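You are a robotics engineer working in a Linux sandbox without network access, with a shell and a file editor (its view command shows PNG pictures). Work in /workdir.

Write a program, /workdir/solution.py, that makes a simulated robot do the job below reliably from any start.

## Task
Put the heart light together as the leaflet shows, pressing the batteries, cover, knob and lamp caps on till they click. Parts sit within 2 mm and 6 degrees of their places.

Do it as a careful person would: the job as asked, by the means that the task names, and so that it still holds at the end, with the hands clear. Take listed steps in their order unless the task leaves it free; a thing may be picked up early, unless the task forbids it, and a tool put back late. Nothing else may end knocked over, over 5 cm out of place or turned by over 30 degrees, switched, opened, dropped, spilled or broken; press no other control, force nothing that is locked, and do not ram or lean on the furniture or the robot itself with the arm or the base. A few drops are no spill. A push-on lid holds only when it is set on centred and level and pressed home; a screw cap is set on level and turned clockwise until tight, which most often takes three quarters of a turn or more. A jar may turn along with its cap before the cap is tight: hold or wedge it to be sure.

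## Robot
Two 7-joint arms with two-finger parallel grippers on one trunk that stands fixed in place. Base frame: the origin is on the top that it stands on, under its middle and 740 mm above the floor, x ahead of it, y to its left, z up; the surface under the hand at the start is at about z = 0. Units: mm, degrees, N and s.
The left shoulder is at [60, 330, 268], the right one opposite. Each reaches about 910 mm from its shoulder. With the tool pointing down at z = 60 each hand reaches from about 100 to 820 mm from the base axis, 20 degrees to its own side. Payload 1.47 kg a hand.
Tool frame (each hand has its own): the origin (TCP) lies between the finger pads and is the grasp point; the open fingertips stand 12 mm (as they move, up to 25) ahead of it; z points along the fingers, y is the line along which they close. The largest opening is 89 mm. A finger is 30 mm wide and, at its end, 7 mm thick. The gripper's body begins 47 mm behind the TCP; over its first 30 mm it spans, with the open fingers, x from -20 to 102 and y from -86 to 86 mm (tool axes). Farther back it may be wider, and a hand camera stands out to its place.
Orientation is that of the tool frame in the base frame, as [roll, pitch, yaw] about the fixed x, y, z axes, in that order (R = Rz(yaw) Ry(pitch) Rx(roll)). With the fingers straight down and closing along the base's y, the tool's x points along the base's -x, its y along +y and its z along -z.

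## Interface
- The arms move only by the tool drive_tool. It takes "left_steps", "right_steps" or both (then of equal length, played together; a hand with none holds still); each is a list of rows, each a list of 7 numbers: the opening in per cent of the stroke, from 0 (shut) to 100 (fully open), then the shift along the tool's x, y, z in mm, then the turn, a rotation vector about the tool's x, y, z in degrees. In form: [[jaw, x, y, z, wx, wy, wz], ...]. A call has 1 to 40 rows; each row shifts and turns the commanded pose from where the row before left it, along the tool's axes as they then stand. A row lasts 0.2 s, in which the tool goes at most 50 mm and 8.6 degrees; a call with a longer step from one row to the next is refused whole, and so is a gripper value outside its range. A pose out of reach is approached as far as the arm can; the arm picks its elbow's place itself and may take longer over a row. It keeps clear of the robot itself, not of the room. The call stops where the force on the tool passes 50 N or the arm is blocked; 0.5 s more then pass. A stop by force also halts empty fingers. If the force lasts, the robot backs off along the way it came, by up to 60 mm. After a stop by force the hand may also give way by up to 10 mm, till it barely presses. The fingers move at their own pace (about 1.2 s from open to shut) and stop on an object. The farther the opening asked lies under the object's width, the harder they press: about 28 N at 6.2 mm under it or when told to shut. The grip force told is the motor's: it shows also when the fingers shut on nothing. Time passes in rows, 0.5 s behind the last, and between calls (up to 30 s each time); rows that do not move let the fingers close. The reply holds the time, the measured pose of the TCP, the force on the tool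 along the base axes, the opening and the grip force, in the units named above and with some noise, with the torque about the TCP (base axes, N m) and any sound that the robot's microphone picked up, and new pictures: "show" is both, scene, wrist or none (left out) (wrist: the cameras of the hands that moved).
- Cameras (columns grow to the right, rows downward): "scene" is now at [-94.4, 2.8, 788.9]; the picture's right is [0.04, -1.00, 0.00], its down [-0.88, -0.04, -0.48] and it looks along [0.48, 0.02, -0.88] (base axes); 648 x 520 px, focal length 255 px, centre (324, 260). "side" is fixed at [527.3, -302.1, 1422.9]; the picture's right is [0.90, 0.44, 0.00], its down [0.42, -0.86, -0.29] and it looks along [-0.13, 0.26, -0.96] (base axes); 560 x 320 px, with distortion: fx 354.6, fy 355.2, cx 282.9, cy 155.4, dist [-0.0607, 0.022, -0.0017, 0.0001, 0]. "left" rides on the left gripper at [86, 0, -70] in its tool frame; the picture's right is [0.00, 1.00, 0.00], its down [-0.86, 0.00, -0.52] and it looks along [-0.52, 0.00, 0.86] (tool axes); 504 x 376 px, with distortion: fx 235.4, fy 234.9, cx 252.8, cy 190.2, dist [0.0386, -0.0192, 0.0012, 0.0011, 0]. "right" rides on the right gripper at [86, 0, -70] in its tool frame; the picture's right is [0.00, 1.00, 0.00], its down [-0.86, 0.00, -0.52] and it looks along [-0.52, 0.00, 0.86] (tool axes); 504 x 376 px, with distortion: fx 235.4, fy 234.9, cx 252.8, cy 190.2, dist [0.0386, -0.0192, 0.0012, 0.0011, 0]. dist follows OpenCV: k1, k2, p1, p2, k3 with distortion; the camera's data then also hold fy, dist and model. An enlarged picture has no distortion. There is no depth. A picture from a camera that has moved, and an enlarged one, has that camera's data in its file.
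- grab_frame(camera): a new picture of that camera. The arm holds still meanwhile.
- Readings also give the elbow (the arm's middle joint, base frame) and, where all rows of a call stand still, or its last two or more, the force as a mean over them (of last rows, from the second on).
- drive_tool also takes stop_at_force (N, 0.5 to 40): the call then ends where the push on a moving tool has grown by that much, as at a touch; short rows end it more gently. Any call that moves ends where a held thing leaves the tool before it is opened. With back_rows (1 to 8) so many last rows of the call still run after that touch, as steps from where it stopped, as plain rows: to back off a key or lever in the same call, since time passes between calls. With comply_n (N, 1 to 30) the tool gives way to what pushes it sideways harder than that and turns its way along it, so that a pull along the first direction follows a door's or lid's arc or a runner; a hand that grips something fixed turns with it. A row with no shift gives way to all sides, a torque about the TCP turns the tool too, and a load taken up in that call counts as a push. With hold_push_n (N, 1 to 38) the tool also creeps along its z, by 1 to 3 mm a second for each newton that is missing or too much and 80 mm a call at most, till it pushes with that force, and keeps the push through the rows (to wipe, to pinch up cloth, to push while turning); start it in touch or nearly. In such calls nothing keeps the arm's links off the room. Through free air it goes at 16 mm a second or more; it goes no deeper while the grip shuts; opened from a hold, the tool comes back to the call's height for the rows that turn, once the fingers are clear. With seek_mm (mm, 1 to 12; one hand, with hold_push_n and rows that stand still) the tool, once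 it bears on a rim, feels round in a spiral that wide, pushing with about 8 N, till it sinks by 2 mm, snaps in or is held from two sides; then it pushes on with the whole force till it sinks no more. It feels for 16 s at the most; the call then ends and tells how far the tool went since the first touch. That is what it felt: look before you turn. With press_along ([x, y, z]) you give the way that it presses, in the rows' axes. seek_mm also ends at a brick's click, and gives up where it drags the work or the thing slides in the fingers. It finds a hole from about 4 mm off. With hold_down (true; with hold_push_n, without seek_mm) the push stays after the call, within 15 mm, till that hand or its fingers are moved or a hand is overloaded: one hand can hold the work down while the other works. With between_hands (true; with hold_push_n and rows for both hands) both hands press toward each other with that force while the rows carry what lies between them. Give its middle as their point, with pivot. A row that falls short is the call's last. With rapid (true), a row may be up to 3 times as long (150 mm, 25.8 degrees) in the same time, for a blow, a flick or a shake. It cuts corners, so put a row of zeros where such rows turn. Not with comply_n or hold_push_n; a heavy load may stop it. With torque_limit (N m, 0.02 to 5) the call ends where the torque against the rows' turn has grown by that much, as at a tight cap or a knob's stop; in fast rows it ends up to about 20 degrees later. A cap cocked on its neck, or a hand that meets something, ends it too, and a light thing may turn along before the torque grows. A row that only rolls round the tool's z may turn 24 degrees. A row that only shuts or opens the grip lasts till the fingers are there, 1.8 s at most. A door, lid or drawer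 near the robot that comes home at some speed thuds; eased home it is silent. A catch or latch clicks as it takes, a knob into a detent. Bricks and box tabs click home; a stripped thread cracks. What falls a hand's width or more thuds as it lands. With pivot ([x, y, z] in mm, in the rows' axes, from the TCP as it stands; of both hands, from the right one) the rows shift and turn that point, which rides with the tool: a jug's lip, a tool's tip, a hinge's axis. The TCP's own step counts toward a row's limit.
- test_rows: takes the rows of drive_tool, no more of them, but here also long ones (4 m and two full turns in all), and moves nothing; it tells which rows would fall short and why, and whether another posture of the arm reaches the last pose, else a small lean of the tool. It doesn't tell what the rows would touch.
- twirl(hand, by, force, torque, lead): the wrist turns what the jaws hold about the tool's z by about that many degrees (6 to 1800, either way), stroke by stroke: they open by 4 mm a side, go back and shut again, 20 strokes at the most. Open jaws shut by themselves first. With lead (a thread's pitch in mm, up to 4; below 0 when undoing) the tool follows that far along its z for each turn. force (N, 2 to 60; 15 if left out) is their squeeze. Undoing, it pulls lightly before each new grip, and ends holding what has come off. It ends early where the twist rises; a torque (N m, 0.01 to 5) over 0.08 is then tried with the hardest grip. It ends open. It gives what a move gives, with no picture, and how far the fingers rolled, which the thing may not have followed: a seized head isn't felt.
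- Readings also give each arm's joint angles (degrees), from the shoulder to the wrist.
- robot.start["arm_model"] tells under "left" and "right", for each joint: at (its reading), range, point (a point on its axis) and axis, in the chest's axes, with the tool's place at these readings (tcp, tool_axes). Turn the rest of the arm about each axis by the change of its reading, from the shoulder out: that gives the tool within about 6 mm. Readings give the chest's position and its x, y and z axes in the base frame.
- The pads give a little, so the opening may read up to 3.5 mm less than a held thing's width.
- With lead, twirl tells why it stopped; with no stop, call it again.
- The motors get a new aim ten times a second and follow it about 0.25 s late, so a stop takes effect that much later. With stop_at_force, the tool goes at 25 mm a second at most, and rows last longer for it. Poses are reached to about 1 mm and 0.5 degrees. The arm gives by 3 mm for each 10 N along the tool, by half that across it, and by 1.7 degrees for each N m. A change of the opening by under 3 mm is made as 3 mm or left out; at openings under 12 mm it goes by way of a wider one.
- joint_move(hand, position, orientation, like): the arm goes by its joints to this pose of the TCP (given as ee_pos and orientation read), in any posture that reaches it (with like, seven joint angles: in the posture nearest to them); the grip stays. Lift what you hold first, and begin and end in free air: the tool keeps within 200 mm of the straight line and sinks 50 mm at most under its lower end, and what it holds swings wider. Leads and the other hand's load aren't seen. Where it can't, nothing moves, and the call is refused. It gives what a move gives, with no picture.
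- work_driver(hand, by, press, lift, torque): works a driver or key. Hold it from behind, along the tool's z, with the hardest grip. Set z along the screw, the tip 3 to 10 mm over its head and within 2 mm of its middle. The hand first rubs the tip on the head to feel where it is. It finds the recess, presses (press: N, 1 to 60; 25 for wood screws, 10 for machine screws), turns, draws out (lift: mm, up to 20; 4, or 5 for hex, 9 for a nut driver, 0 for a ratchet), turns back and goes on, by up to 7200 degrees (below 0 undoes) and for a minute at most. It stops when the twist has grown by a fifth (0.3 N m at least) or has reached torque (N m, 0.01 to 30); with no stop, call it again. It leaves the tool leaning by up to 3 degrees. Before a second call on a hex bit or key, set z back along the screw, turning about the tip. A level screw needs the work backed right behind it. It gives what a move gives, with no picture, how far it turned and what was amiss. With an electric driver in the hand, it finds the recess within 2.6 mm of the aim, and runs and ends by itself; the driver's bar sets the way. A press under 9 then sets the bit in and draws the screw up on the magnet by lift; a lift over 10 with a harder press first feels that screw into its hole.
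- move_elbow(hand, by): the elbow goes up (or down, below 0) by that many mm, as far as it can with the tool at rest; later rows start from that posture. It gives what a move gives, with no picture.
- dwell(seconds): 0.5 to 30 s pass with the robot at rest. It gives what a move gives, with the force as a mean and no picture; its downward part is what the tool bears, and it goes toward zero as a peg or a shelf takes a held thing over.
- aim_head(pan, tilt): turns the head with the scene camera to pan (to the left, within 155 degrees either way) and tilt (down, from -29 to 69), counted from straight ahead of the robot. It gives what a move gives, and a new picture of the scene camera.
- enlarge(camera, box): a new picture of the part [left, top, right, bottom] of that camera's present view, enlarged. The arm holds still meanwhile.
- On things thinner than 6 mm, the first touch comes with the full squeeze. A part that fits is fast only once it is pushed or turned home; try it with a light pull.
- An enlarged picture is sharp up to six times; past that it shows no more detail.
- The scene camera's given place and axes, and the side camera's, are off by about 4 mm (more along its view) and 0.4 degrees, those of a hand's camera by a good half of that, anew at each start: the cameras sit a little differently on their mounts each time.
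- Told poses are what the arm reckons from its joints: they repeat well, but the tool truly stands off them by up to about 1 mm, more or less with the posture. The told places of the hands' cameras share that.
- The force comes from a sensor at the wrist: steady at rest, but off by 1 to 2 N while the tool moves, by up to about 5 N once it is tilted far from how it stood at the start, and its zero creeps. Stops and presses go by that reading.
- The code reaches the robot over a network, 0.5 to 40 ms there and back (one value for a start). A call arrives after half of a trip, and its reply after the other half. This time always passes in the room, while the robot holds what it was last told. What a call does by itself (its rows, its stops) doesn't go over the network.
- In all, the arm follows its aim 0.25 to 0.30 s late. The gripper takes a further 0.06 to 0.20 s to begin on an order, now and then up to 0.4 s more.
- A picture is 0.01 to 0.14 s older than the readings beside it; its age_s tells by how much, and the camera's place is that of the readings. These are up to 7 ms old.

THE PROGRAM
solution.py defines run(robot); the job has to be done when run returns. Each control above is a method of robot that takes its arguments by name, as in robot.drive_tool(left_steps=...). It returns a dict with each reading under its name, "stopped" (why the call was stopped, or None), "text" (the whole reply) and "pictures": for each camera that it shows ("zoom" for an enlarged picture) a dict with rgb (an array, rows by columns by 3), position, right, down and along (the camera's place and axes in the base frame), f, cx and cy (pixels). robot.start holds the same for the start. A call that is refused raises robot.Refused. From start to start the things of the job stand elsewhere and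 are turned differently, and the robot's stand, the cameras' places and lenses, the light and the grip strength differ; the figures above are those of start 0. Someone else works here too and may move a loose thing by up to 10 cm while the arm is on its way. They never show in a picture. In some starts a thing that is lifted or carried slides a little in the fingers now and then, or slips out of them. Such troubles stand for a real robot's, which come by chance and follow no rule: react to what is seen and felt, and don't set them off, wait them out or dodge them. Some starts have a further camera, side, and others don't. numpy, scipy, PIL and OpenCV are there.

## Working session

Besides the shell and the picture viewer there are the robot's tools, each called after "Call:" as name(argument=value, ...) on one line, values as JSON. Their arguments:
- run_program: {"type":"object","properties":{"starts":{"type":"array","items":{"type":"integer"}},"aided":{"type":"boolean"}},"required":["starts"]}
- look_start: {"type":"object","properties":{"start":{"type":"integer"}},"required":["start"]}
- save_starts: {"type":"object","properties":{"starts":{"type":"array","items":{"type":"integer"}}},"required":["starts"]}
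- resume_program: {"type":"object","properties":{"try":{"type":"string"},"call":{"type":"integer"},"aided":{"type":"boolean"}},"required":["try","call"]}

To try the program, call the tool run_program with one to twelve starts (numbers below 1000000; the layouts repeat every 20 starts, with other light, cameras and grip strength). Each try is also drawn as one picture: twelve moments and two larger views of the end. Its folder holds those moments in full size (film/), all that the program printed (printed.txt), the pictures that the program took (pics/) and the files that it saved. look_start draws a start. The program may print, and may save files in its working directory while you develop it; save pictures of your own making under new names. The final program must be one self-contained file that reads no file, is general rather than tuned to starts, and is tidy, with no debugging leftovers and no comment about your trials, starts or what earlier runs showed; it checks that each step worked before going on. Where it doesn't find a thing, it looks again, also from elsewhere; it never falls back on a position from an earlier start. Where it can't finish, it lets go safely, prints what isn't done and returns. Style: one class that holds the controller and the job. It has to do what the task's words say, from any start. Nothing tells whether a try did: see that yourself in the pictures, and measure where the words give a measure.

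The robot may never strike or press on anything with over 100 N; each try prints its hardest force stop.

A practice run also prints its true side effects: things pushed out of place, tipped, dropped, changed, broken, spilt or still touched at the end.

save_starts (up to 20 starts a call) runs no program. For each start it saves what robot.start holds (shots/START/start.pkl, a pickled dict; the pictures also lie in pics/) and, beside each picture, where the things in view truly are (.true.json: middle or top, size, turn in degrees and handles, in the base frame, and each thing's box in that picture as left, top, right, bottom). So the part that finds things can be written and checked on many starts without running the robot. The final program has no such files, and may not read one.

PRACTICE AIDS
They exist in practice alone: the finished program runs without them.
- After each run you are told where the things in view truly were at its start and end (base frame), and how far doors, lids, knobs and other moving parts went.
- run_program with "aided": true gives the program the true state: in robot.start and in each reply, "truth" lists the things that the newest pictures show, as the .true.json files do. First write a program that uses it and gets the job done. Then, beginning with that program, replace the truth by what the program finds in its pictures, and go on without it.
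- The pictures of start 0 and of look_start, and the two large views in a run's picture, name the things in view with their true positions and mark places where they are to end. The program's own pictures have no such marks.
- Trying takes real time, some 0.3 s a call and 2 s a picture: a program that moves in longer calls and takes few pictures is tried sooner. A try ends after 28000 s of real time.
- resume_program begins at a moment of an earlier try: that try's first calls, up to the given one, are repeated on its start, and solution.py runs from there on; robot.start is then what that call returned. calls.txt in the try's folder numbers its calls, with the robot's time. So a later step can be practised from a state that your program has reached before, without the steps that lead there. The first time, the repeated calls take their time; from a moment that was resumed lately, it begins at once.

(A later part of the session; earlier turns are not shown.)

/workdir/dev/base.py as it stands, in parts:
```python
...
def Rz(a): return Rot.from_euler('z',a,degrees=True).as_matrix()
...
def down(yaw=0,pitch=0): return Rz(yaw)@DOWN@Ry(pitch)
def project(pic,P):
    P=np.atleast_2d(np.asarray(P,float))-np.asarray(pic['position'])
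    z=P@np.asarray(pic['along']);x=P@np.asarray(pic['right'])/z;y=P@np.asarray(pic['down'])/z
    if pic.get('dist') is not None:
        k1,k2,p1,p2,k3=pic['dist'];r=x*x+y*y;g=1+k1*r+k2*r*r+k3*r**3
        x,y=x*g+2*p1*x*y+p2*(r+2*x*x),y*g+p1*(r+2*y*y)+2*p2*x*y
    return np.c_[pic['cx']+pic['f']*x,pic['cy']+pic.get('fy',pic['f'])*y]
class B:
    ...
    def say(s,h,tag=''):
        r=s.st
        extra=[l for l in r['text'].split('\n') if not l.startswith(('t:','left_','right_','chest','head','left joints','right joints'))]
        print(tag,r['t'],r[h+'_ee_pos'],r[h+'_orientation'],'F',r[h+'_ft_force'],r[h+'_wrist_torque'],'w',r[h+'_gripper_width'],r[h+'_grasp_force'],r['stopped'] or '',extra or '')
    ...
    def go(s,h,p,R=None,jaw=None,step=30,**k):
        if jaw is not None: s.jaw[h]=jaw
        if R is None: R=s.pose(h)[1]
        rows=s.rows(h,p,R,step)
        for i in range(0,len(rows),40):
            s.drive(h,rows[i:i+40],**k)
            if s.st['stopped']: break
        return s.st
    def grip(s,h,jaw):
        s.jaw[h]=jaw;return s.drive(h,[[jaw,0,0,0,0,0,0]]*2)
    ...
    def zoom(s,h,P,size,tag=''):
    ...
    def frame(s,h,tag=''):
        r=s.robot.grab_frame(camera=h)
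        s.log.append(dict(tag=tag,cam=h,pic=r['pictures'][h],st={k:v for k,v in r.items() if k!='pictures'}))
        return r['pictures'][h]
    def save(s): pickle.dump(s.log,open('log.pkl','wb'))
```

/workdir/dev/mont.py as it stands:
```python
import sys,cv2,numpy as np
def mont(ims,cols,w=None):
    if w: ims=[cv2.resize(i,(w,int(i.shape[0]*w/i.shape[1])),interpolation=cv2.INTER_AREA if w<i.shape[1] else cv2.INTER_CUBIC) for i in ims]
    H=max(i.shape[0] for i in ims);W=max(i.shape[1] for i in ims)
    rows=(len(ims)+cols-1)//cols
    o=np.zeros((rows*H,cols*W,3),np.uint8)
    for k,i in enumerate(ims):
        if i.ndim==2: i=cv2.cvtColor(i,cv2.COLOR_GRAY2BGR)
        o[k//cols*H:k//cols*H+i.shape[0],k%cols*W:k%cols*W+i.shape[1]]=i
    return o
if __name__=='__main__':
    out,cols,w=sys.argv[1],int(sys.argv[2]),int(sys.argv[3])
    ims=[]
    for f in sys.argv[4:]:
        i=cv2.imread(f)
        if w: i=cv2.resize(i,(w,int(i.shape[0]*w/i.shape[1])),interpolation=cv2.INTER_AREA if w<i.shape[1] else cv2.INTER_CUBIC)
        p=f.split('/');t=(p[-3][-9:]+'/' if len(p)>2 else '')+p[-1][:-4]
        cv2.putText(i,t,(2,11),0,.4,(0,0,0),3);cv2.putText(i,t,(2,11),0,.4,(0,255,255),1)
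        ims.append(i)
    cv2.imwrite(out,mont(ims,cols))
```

View /workdir/v/a.png

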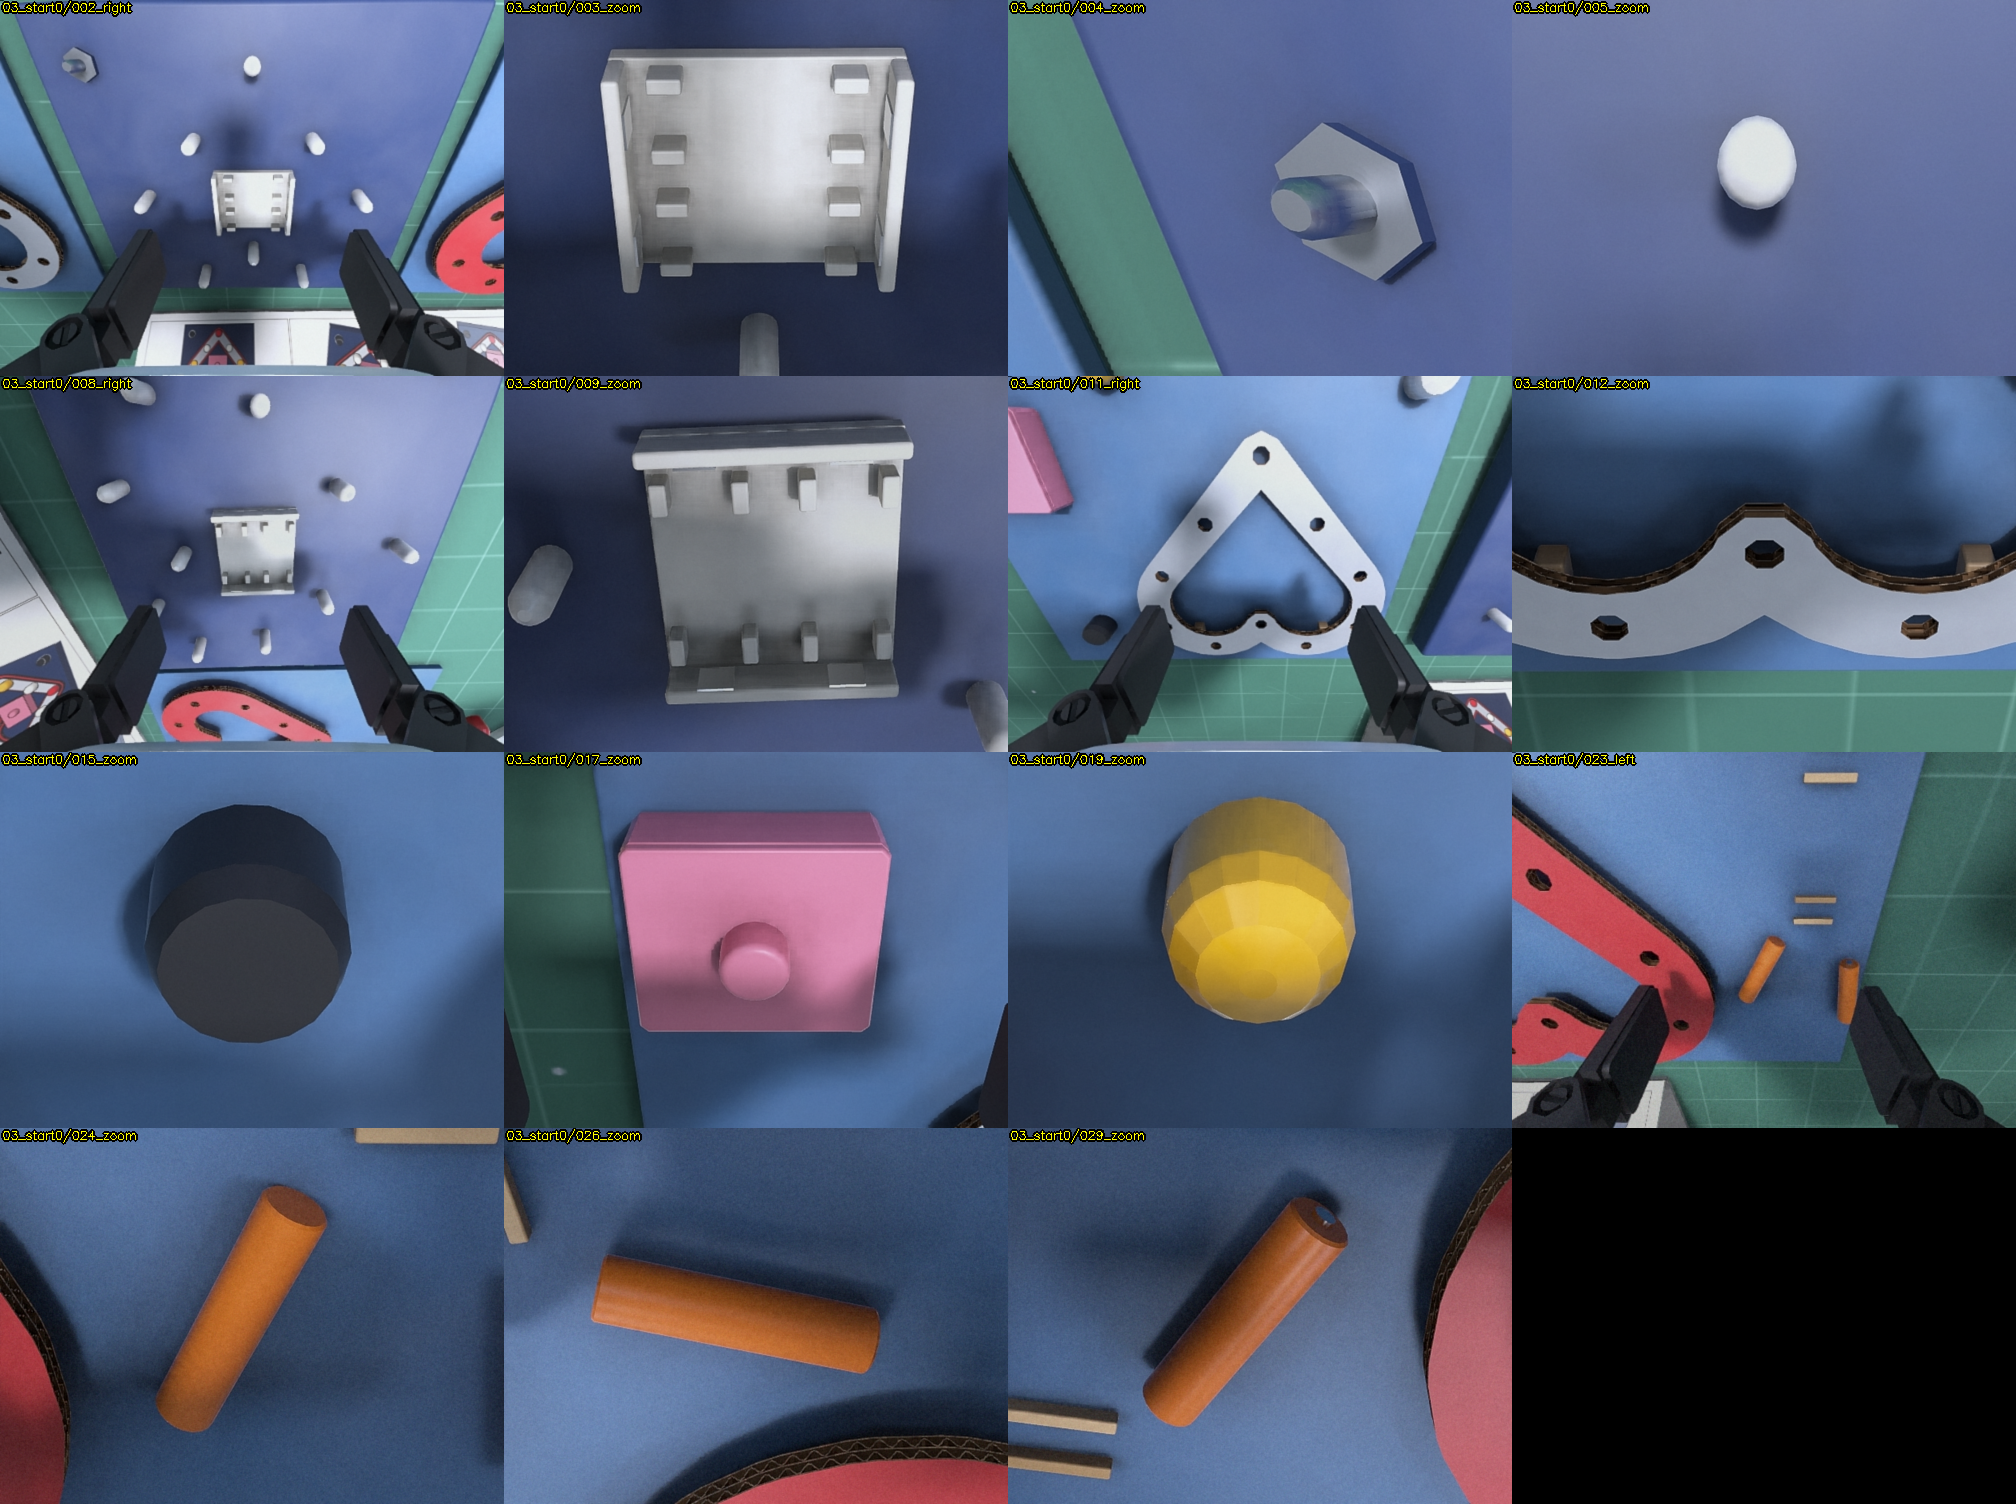

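```bash
cd /workdir; cat > dev/e2.py <<'E'
def run(robot):
    b=B(robot);h='left'
    b.go('right',[400,-250,200],down(0))
    b.go(h,[480,90,230],down(0,-25));b.say(h);b.frame(h)
    robot.enlarge(camera=h,box=[190,160,320,257])
    robot.enlarge(camera=h,box=[190,220,320,317])
    b.go(h,[380,90,230],down(-90,-25))
    b.go(h,[400,0,290],down(-90,-59));b.say(h)
    b.go('right',[400,-200,200],down(90));b.say('right')
    b.frame(h)
    for j in (100,50,24,0):
        b.grip('right',j);b.say('right')
        b.zoom(h,[400,-200,230],150)
    b.go('right',[400,-200,200],down(0));b.say('right')
    b.frame(h)
    b.zoom(h,[380,-200,250],200)
    b.go(h,[400,100,290],down(-90,0));b.say(h)
    b.go(h,[300,100,250],down(-170,-10));b.say(h);b.frame(h)
    print(b.st['text'])
    print(robot.test_rows(left_steps=[[100,-250,-100,230,0,0,0]]))
    b.save()
E
cat dev/base.py dev/e2.py > solution.py
```

```text
(no output)
```

Call:
run_program(starts=[0], aided=true)

```text
start 0: the program ran to its end; ended at 26 s after 24 calls; force stops 0; side effects: none; picture: runs/004_start0/film.png
truly, at the start (base frame, mm): lamp board middle [400.0, 32.0, 21.0], turned -90.0 degrees; red card heart middle [419.0, 285.0, 17.0], turned -90.0 degrees; silver card heart middle [418.0, -225.0, 17.0], turned -90.0 degrees; orange battery middle [436.0, 413.0, 11.0], turned -24.0 degrees; orange battery middle [452.0, 465.0, 11.0], turned -173.0 degrees; pink battery cover middle [345.0, -377.0, 21.0], turned -90.0 degrees; black knob middle [480.0, -365.0, 14.0], turned 37.0 degrees; red lamp cap middle [156.0, 281.0, 10.0], turned 149.0 degrees; red lamp cap middle [271.0, -399.0, 16.0], turned 4.0 degrees; white lamp cap middle [305.0, -141.0, 16.0], turned -95.0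 degrees; white lamp cap middle [233.0, -328.0, 16.0], turned 159.0 degrees; white lamp cap middle [176.0, 337.0, 10.0], turned 173.0 degrees; yellow lamp cap middle [283.0, -208.0, 16.0], turned 138.0 degrees; yellow lamp cap middle [284.0, 344.0, 16.0], turned 1.0 degrees; yellow lamp cap middle [299.0, -304.0, 16.0], turned -113.0 degrees; silver heart board middle [380.0, -265.0, 7.0], turned -90.0 degrees
truly, at the end (base frame, mm): lamp board middle [400.0, 32.0, 21.0], turned -90.0 degrees; red card heart middle [419.0, 285.0, 17.0], turned -90.0 degrees; silver card heart middle [418.0, -225.0, 17.0], turned -90.0 degrees; orange battery middle [436.0, 413.0, 11.0], turned -24.0 degrees; orange battery middle [452.0, 465.0, 11.0], turned -173.0 degrees; pink battery cover middle [345.0, -377.0, 21.0], turned -90.0 degrees; black knob middle [480.0, -365.0, 14.0], turned 37.0 degrees; red lamp cap middle [156.0, 281.0, 10.0], turned 149.0 degrees; red lamp cap middle [271.0, -399.0, 16.0], turned 4.0 degrees; white lamp cap middle [305.0, -141.0, 16.0], turned -95.0 degrees; white lamp cap middle [233.0, -328.0, 16.0], turned 159.0 degrees; white lamp cap middle [218.0, 393.0, 10.0], turned 175.0 degrees; white lamp cap middle [176.0, 337.0, 10.0], turned 173.0 degrees; yellow lamp cap middle [303.0, 447.0, 16.0], turned -117.0 degrees; yellow lamp cap middle [283.0, -208.0, 16.0], turned 138.0 degrees; yellow lamp cap middle [284.0, 344.0, 16.0], turned 1.0 degrees
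 [220.0, -170.0]
chest position: [-0.1, -0.1, 267.9]
chest axes: [[1.0, 0.0, 0.0], [0.0, 1.0, 0.0], [0.0, 0.0, 1.0]]
head pan, tilt: [2.4, 61.3]
{'stopped': None, 'text': 'every row is in reach', 'every row is in reach': '', 'truth': [{'name': 'lamp board', 'centre': [400.0, 32.0, 21.0], 'size': [230.0, 210.0, 42.0], 'yaw': -90.0, 'tilt': 0, 'foot_top_z': [0.0, 42.0]}, {'name': 'red card heart', 'centre': [419.0, 285.0, 17.0], 'size': [202.0, 188.0, 5.0], 'yaw': -90.0, 'tilt': 0, 'foot_top_z': [14.0, 19.0]}, {'name': 'silver card heart', 'centre': [418.0, -225.0, 17.0], 'size': [192.0, 178.0, 5.0], 'yaw': -90.0, 'tilt': 0, 'foot_top_z': [14.0, 19.0]}, {'name': 'orange battery', 'centre': [436.0, 413.0, 11.0], 'size': [44.0, 10.0, 11.0], 'yaw': -24.0, 'tilt': 0, 'foot_top_z': [6.0, 17.0]}, {'name': 'orange battery', 'centre': [452.0, 465.0, 11.0], 'size': [44.0, 10.0, 11.0], 'yaw': -173.0, 'tilt': 0, 'foot_top_z': [6.0, 17.0]}, {'name': 'pink battery cover', 'centre': [345.0, -377.0, 21.0], 'size': [59.0, 53.0, 30.0], 'yaw': -90.0, 'tilt': 0, 'foot_top_z': [6.0, 36.0]}, {'name': 'black knob', 'centre': [480.0, -365.0, 14.0], 'size': [22.0, 22.0, 16.0], 'yaw': 37.0, 'tilt': 0, 'foot_top_z': [6.0, 22.0]}, {'name': 'red lamp cap', 'centre': [156.0, 281.0, 10.0], 'size': [21.0, 21.0, 20.0], 'yaw': 149.0, 'tilt': 0, 'foot_top_z': [0.0, 20.0]}, {'name': 'red lamp cap', 'centre': [271.0, -399.0, 16.0], 'size': [21.0, 21.0, 20.0], 'yaw': 4.0, 'tilt': 0, 'foot_top_z': [6.0, 26.0]}, {'name': 'white lamp cap', 'centre': [305.0, -141.0, 16.0], 'size': [21.0, 21.0, 20.0], 'yaw': -95.0, 'tilt': 0, 'foot_top_z': [6.0, 26.0]}, {'name': 'white lamp cap', 'centre': [233.0, -328.0, 16.0], 'size': [21.0, 21.0, 20.0], 'yaw': 159.0, 'tilt': 0, 'foot_top_z': [6.0, 26.0]}, {'name': 'white lamp cap',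 'centre': [218.0, 393.0, 10.0], 'size': [21.0, 21.0, 20.0], 'yaw': 175.0, 'tilt': 0, 'foot_top_z': [0.0, 20.0]}, {'name': 'white lamp cap', 'centre': [176.0, 337.0, 10.0], 'size': [21.0, 21.0, 20.0], 'yaw': 173.0, 'tilt': 0, 'foot_top_z': [0.0, 20.0]}, {'name': 'yellow lamp cap', 'centre': [283.0, -208.0, 16.0], 'size': [21.0, 21.0, 20.0], 'yaw': 138.0, 'tilt': 0, 'foot_top_z': [6.0, 26.0]}, {'name': 'yellow lamp cap', 'centre': [284.0, 344.0, 16.0], 'size': [21.0, 21.0, 20.0], 'yaw': 1.0, 'tilt': 0, 'foot_top_z': [6.0, 26.0]}, {'name': 'yellow lamp cap', 'centre': [299.0, -304.0, 16.0], 'size': [21.0, 21.0, 20.0], 'yaw': -113.0, 'tilt': 0, 'foot_top_z': [6.0, 26.0]}], 'pictures': {}}
```

```bash
cd /workdir; d=$(ls -d runs/* | tail -1); python3 dev/mont.py v/a.png 4 0 $(ls $d/pics/*.png | grep -v 000_)
```

```text
(no output)
```

View /workdir/v/a.png

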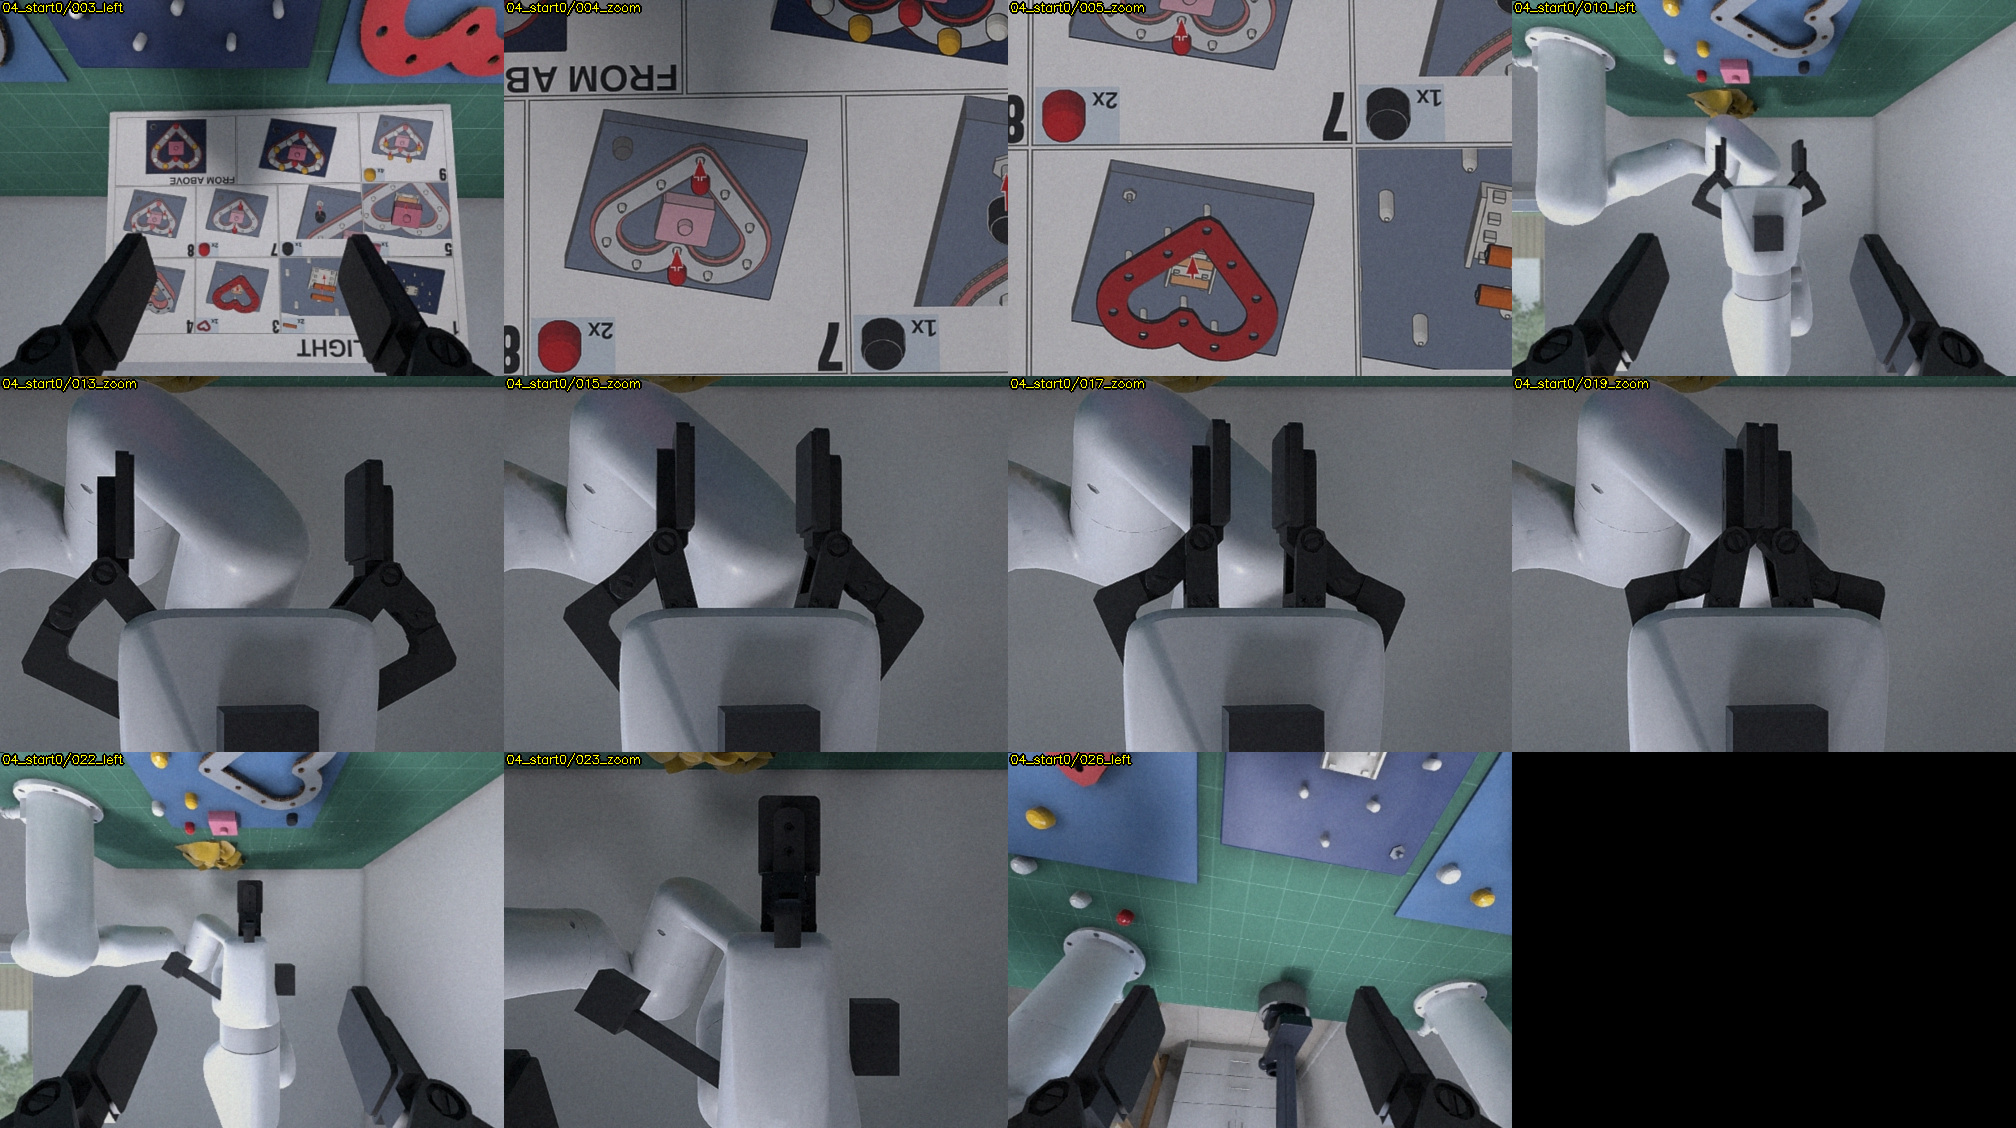

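```bash
cd /workdir; cat > dev/e3.py <<'E'
def run(robot):
    b=B(robot);h='left'
    b.go('right',[400,-300,250],down(0))
    b.go(h,[500,150,240],down(0,-25))
    b.zoom(h,[655,150,170],110,'leaf')
    b.go(h,[420,150,240],down(0))
    def tiles(h,c,yaw,z,tag):
        b.go(h,[c[0],c[1],z],down(yaw));b.frame(h,tag+'F')
        for d in ((-45,-50),(-45,50),(45,-50),(45,50)):
            b.zoom(h,np.array([c[0],c[1],25])+Rz(yaw)@[*d,0],120,tag)
    tiles(h,[450,285],0,160,'red')
    tiles(h,[390,285],-170,160,'red')
    for yaw in (-170,-90,0):
        b.go(h,[410,32,100],down(yaw));b.frame(h,'boardF');b.zoom(h,[410,32,25],70,'holder');b.zoom(h,[322,-58,30],40,'shaft');b.zoom(h,[325,32,32],35,'lamp')
    b.go(h,[400,400,250],down(0))
    h='right'
    tiles(h,[450,-225],0,160,'silver')
    tiles(h,[390,-225],170,160,'silver')
    for yaw in (170,90,0):
        b.go(h,[410,32,100],down(yaw));b.frame(h,'boardF');b.zoom(h,[410,32,25],70,'holder');b.zoom(h,[322,-58,30],40,'shaft');b.zoom(h,[325,32,32],35,'lamp')
    b.go(h,[300,32,100],down(0))
    for j in (0,24,50,100):
        b.go(h,[230,0,35],down(0),jaw=j);b.grip(h,j)
        b.go(h,[230,0,5],stop_at_force=3,step=1);b.say(h,'table%d'%j)
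        b.st=robot.dwell(seconds=.5);b.say(h)
        b.go(h,[230,0,35])
    b.go(h,[230,0,70],jaw=0)
    b.go(h,[320,110,60],jaw=0)
    b.go(h,[320,110,30],stop_at_force=3,step=1);b.say(h,'board')
    b.go(h,[320,110,80],jaw=0)
    b.save()
E
cat dev/base.py dev/e3.py > solution.py; grep -v truth runs/004_start0/printed.txt | head -8
```

```text
 4.9 [480.0, 89.6, 229.4] [179.9, 25.0, -179.9] F [-0.1, 0.1, -0.4] [-0.05, -0.02, 0.01] w 88.8 0.2  
 9.6 [401.0, -0.2, 290.1] [179.7, 59.1, 89.9] F [-0.1, 0.5, 0.2] [-0.04, -0.07, 0.01] w 88.8 0.2  
 12.7 [399.1, -204.5, 201.3] [179.8, 0.0, -99.2] F [-0.2, -0.1, 0.1] [0.02, -0.04, 0.0] w 88.8 0.0  ['right hand out of reach, approached as far as the arm can: row 12 (row 12: joint 2, 7 at its end (1 is at the shoulder); short by 4.0 mm and 7.0 degrees)']
 13.6 [399.2, -204.9, 201.7] [179.8, 0.0, -99.3] F [-0.2, -0.2, 0.2] [0.02, -0.03, 0.0] w 88.8 0.0  
 15.4 [398.7, -204.9, 201.5] [179.8, 0.0, -99.3] F [-0.1, -0.1, 0.2] [0.02, -0.01, 0.0] w 44.8 0.0  
 16.8 [398.7, -204.9, 201.5] [179.8, 0.0, -99.3] F [0.1, 0.0, 0.1] [0.01, 0.01, 0.0] w 20.7 0.0  
 18.1 [398.7, -204.9, 201.5] [179.8, 0.0, -99.3] F [-0.1, -0.1, 0.0] [0.01, -0.01, 0.0] w 0.0 23.0  
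 20.9 [399.7, -199.6, 200.5] [-179.6, 0.0, -179.9] F [-0.1, -0.2, 0.0] [0.03, -0.01, 0.0] w 0.0 22.8  
```

Call:
run_program(starts=[0], aided=true)

```text
start 0: the program ran to its end; ended at 75 s after 84 calls; force stops 0; side effects: none; picture: runs/005_start0/film.png
truly, at the start (base frame, mm): lamp board middle [400.0, 32.0, 21.0], turned -90.0 degrees; red card heart middle [419.0, 285.0, 17.0], turned -90.0 degrees; silver card heart middle [418.0, -225.0, 17.0], turned -90.0 degrees; orange battery middle [436.0, 413.0, 11.0], turned -24.0 degrees; orange battery middle [452.0, 465.0, 11.0], turned -173.0 degrees; pink battery cover middle [345.0, -377.0, 21.0], turned -90.0 degrees; black knob middle [480.0, -365.0, 14.0], turned 37.0 degrees; red lamp cap middle [156.0, 281.0, 10.0], turned 149.0 degrees; red lamp cap middle [271.0, -399.0, 16.0], turned 4.0 degrees; white lamp cap middle [305.0, -141.0, 16.0], turned -95.0 degrees; white lamp cap middle [233.0, -328.0, 16.0], turned 159.0 degrees; white lamp cap middle [176.0, 337.0, 10.0], turned 173.0 degrees; yellow lamp cap middle [283.0, -208.0, 16.0], turned 138.0 degrees; yellow lamp cap middle [284.0, 344.0, 16.0], turned 1.0 degrees; yellow lamp cap middle [299.0, -304.0, 16.0], turned -113.0 degrees; silver heart board middle [380.0, -265.0, 7.0], turned -90.0 degrees
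truly, at the end (base frame, mm): lamp board middle [400.0, 32.0, 21.0], turned -90.0 degrees; red card heart middle [419.0, 285.0, 17.0], turned -90.0 degrees; silver card heart middle [418.0, -225.0, 17.0], turned -90.0 degrees; orange battery middle [436.0, 413.0, 11.0], turned -24.0 degrees; orange battery middle [452.0, 465.0, 11.0], turned -173.0 degrees; pink battery cover middle [345.0, -377.0, 21.0], turned -90.0 degrees; black knob middle [480.0, -365.0, 14.0], turned 37.0 degrees; red lamp cap middle [156.0, 281.0, 10.0], turned 149.0 degrees; red lamp cap middle [271.0, -399.0, 16.0], turned 4.0 degrees; white lamp cap middle [305.0, -141.0, 16.0], turned -95.0 degrees; white lamp cap middle [233.0, -328.0, 16.0], turned 159.0 degrees; white lamp cap middle [176.0, 337.0, 10.0], turned 173.0 degrees; yellow lamp cap middle [283.0, -208.0, 16.0], turned 138.0 degrees; yellow lamp cap middle [299.0, -304.0, 16.0], turned -113.0 degrees; red heart board middle [380.0, 325.0, 7.0], turned -90.0 degrees; red painting t-shirt middle [369.0, 637.0, 32.0], its own corners (two of the hem, then the upper outer ends) [[364.0, 716.0, 1.0], [374.0, 644.0, 1.0], [271.0, 588.0, 1.0], [446.0, 692.0, 1.0]], the middle of its top edge [347.0, 554.0, 5.0], 21% lying open
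 -0.4, 0.5] [0.02, 0.0, 0.0] w 0.0 23.0 stopped in row 13 (right hand): the force on the tool changed by as much as was asked; the commanded pose now lies on the row's line, as far along as the tool got ["stopped in row 13 (right hand): the force on the tool changed by as much as was asked; the commanded pose now lies on the row's line, as far along as the tool got"]
 43.4 [230.3, 0.1, 24.3] [-179.9, 0.0, -179.8] F [-0.2, -0.2, 0.4] [0.01, 0.0, 0.0] w 0.0 22.8  
table24 49.2 [230.5, -0.0, 25.0] [-179.9, 0.0, 179.7] F [-0.2, -0.1, 0.3] [0.01, -0.04, 0.0] w 20.7 0.0 stopped in row 12 (right hand): the force on the tool changed by as much as was asked; the commanded pose now lies on the row's line, as far along as the tool got ["stopped in row 12 (right hand): the force on the tool changed by as much as was asked; the commanded pose now lies on the row's line, as far along as the tool got"]
 50.3 [230.5, -0.0, 25.0] [-179.9, 0.1, 179.7] F [-0.3, -0.1, 0.1] [0.02, -0.03, 0.0] w 20.7 0.1  
table50 56.5 [229.8, 0.2, 23.5] [-180.0, -0.1, -179.7] F [-0.4, 0.0, 0.3] [0.01, -0.04, 0.0] w 44.0 0.1 stopped in row 14 (right hand): the force on the tool changed by as much as was asked; the commanded pose now lies on the row's line, as far along as the tool got ["stopped in row 14 (right hand): the force on the tool changed by as much as was asked; the commanded pose now lies on the row's line, as far along as the tool got"]
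 57.5 [229.8, 0.2, 23.5] [-180.0, -0.1, -179.7] F [-0.3, -0.1, 0.2] [0.02, -0.03, 0.0] w 44.0 0.0  
table100 66.0 [230.3, 0.8, 12.1] [180.0, -0.1, 179.8] F [-0.4, -0.1, 0.7] [-0.01, -0.04, 0.0] w 88.8 0.4 stopped in row 25 (right hand): the force on the tool changed by as much as was asked; the commanded pose now lies on the row's line, as far along as the tool got ["stopped in row 25 (right hand): the force on the tool changed by as much as was asked; the commanded pose now lies on the row's line, as far along as the tool got"]
 67.0 [230.3, 0.8, 12.1] [180.0, -0.1, 179.8] F [-0.3, -0.2, 0.5] [0.02, -0.06, 0.0] w 88.8 0.3  
board 73.8 [320.7, 110.4, 46.2] [179.9, -0.1, 179.8] F [-0.3, -0.2, 0.3] [0.02, -0.04, 0.0] w 0.0 22.6 stopped in row 15 (right hand): the force on the tool changed by as much as was asked; the commanded pose now lies on the row's line, as far along as the tool got ["stopped in row 15 (right hand): the force on the tool changed by as much as was asked; the commanded pose now lies on the row's line, as far along as the tool got"]
```

```bash
cd /workdir; d=$(ls -d runs/* | tail -1); python3 - <<E
import pickle,cv2
L=pickle.load(open('$d/log.pkl','rb'))
cv2.imwrite('v/a.png',cv2.resize(L[0]['pic']['rgb'][::-1,::-1,::-1],None,fx=2,fy=2,interpolation=cv2.INTER_CUBIC))
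print({k:v for k,v in L[2]['pic'].items() if k!='rgb'},L[2]['box'])
print({k:v for k,v in L[1]['pic'].items() if k!='rgb'})
E
```

```text
{'position': array([364.5, 286.1, 229. ]), 'right': array([ 0.003 ,  1.    , -0.0022]), 'down': array([ 0.8576, -0.0014,  0.5144]), 'along': array([ 0.5144, -0.0035, -0.8576]), 'f': 620.3, 'cx': 408.7, 'cy': 408.1, 'age_s': 0.03} [96, 34, 289, 178]
{'position': array([364.5, 286.1, 229. ]), 'right': array([ 0.0031,  1.    , -0.0023]), 'down': array([ 0.8576, -0.0015,  0.5144]), 'along': array([ 0.5144, -0.0037, -0.8576]), 'f': 235.4, 'cx': 252.8, 'cy': 190.2, 'fy': 234.9, 'dist': array([ 0.0386, -0.0192,  0.0012,  0.0011,  0.    ]), 'model': 'radial', 'age_s': 0.054}
```

View /workdir/v/a.png

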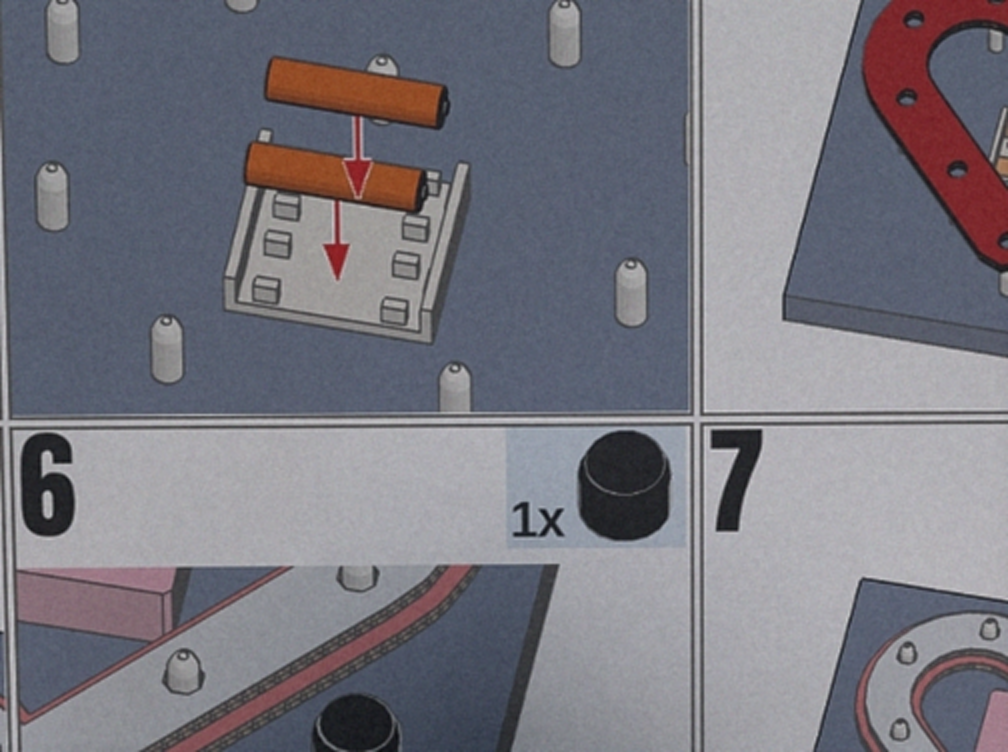

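```bash
cd /workdir
cat > dev/g1.py <<'E'
import sys;sys.path.insert(0,'dev')
from base import *
from mont import mont
L=pickle.load(open('runs/005_start0/log.pkl','rb'))
def rect(pic,c,z,half,res):
    a=np.arange(-half,half,res)+res/2
    X,Y=np.meshgrid(a,-a)
    P=np.c_[c[0]+Y.ravel(),c[1]-X.ravel(),np.full(X.size,z)]
    u=(project(pic,P)-.5).astype(np.float32).reshape(*X.shape,2)
    return cv2.remap(pic['rgb'][...,::-1],u[...,0],u[...,1],cv2.INTER_LINEAR)
def grid(i,half,res,st):
    for g in np.arange(-half//st*st,half+1,st):
        k=int((g+half)/res)
        if 0<=k<i.shape[0]:
            i[k,::3]=(0,255,0);i[::3,k]=(0,255,0)
            cv2.putText(i,str(int(g)),(k,10),0,.35,(0,255,255));cv2.putText(i,str(int(-g)),(0,k),0,.35,(0,255,255))
    return i
if __name__=='__main__':
    ims=[]
    for tag,c in (('red',(419,285)),('silver',(418,-225))):
        o=None
        for e in [e for e in L if e['tag']==tag][:4]:
            r=rect(e['pic'],c,19,110,.275)
            o=r if o is None else np.where(cv2.erode((r.sum(2)>0).astype(np.uint8),np.ones((5,5)))[...,None]>0,r,o)
        ims.append(grid(o,110,.275,20))
    H=[e for e in L if e['tag']=='holder']
    cv2.imwrite('v/a.png',mont(ims,2))
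    cv2.imwrite('v/b.png',mont([e['pic']['rgb'][...,::-1] for e in H[3:]]+[e['pic']['rgb'][...,::-1] for e in L if e['tag'] in('lamp','shaft')][6:9],3,660))
E
python3 dev/g1.py
```

```text
(no output)
```

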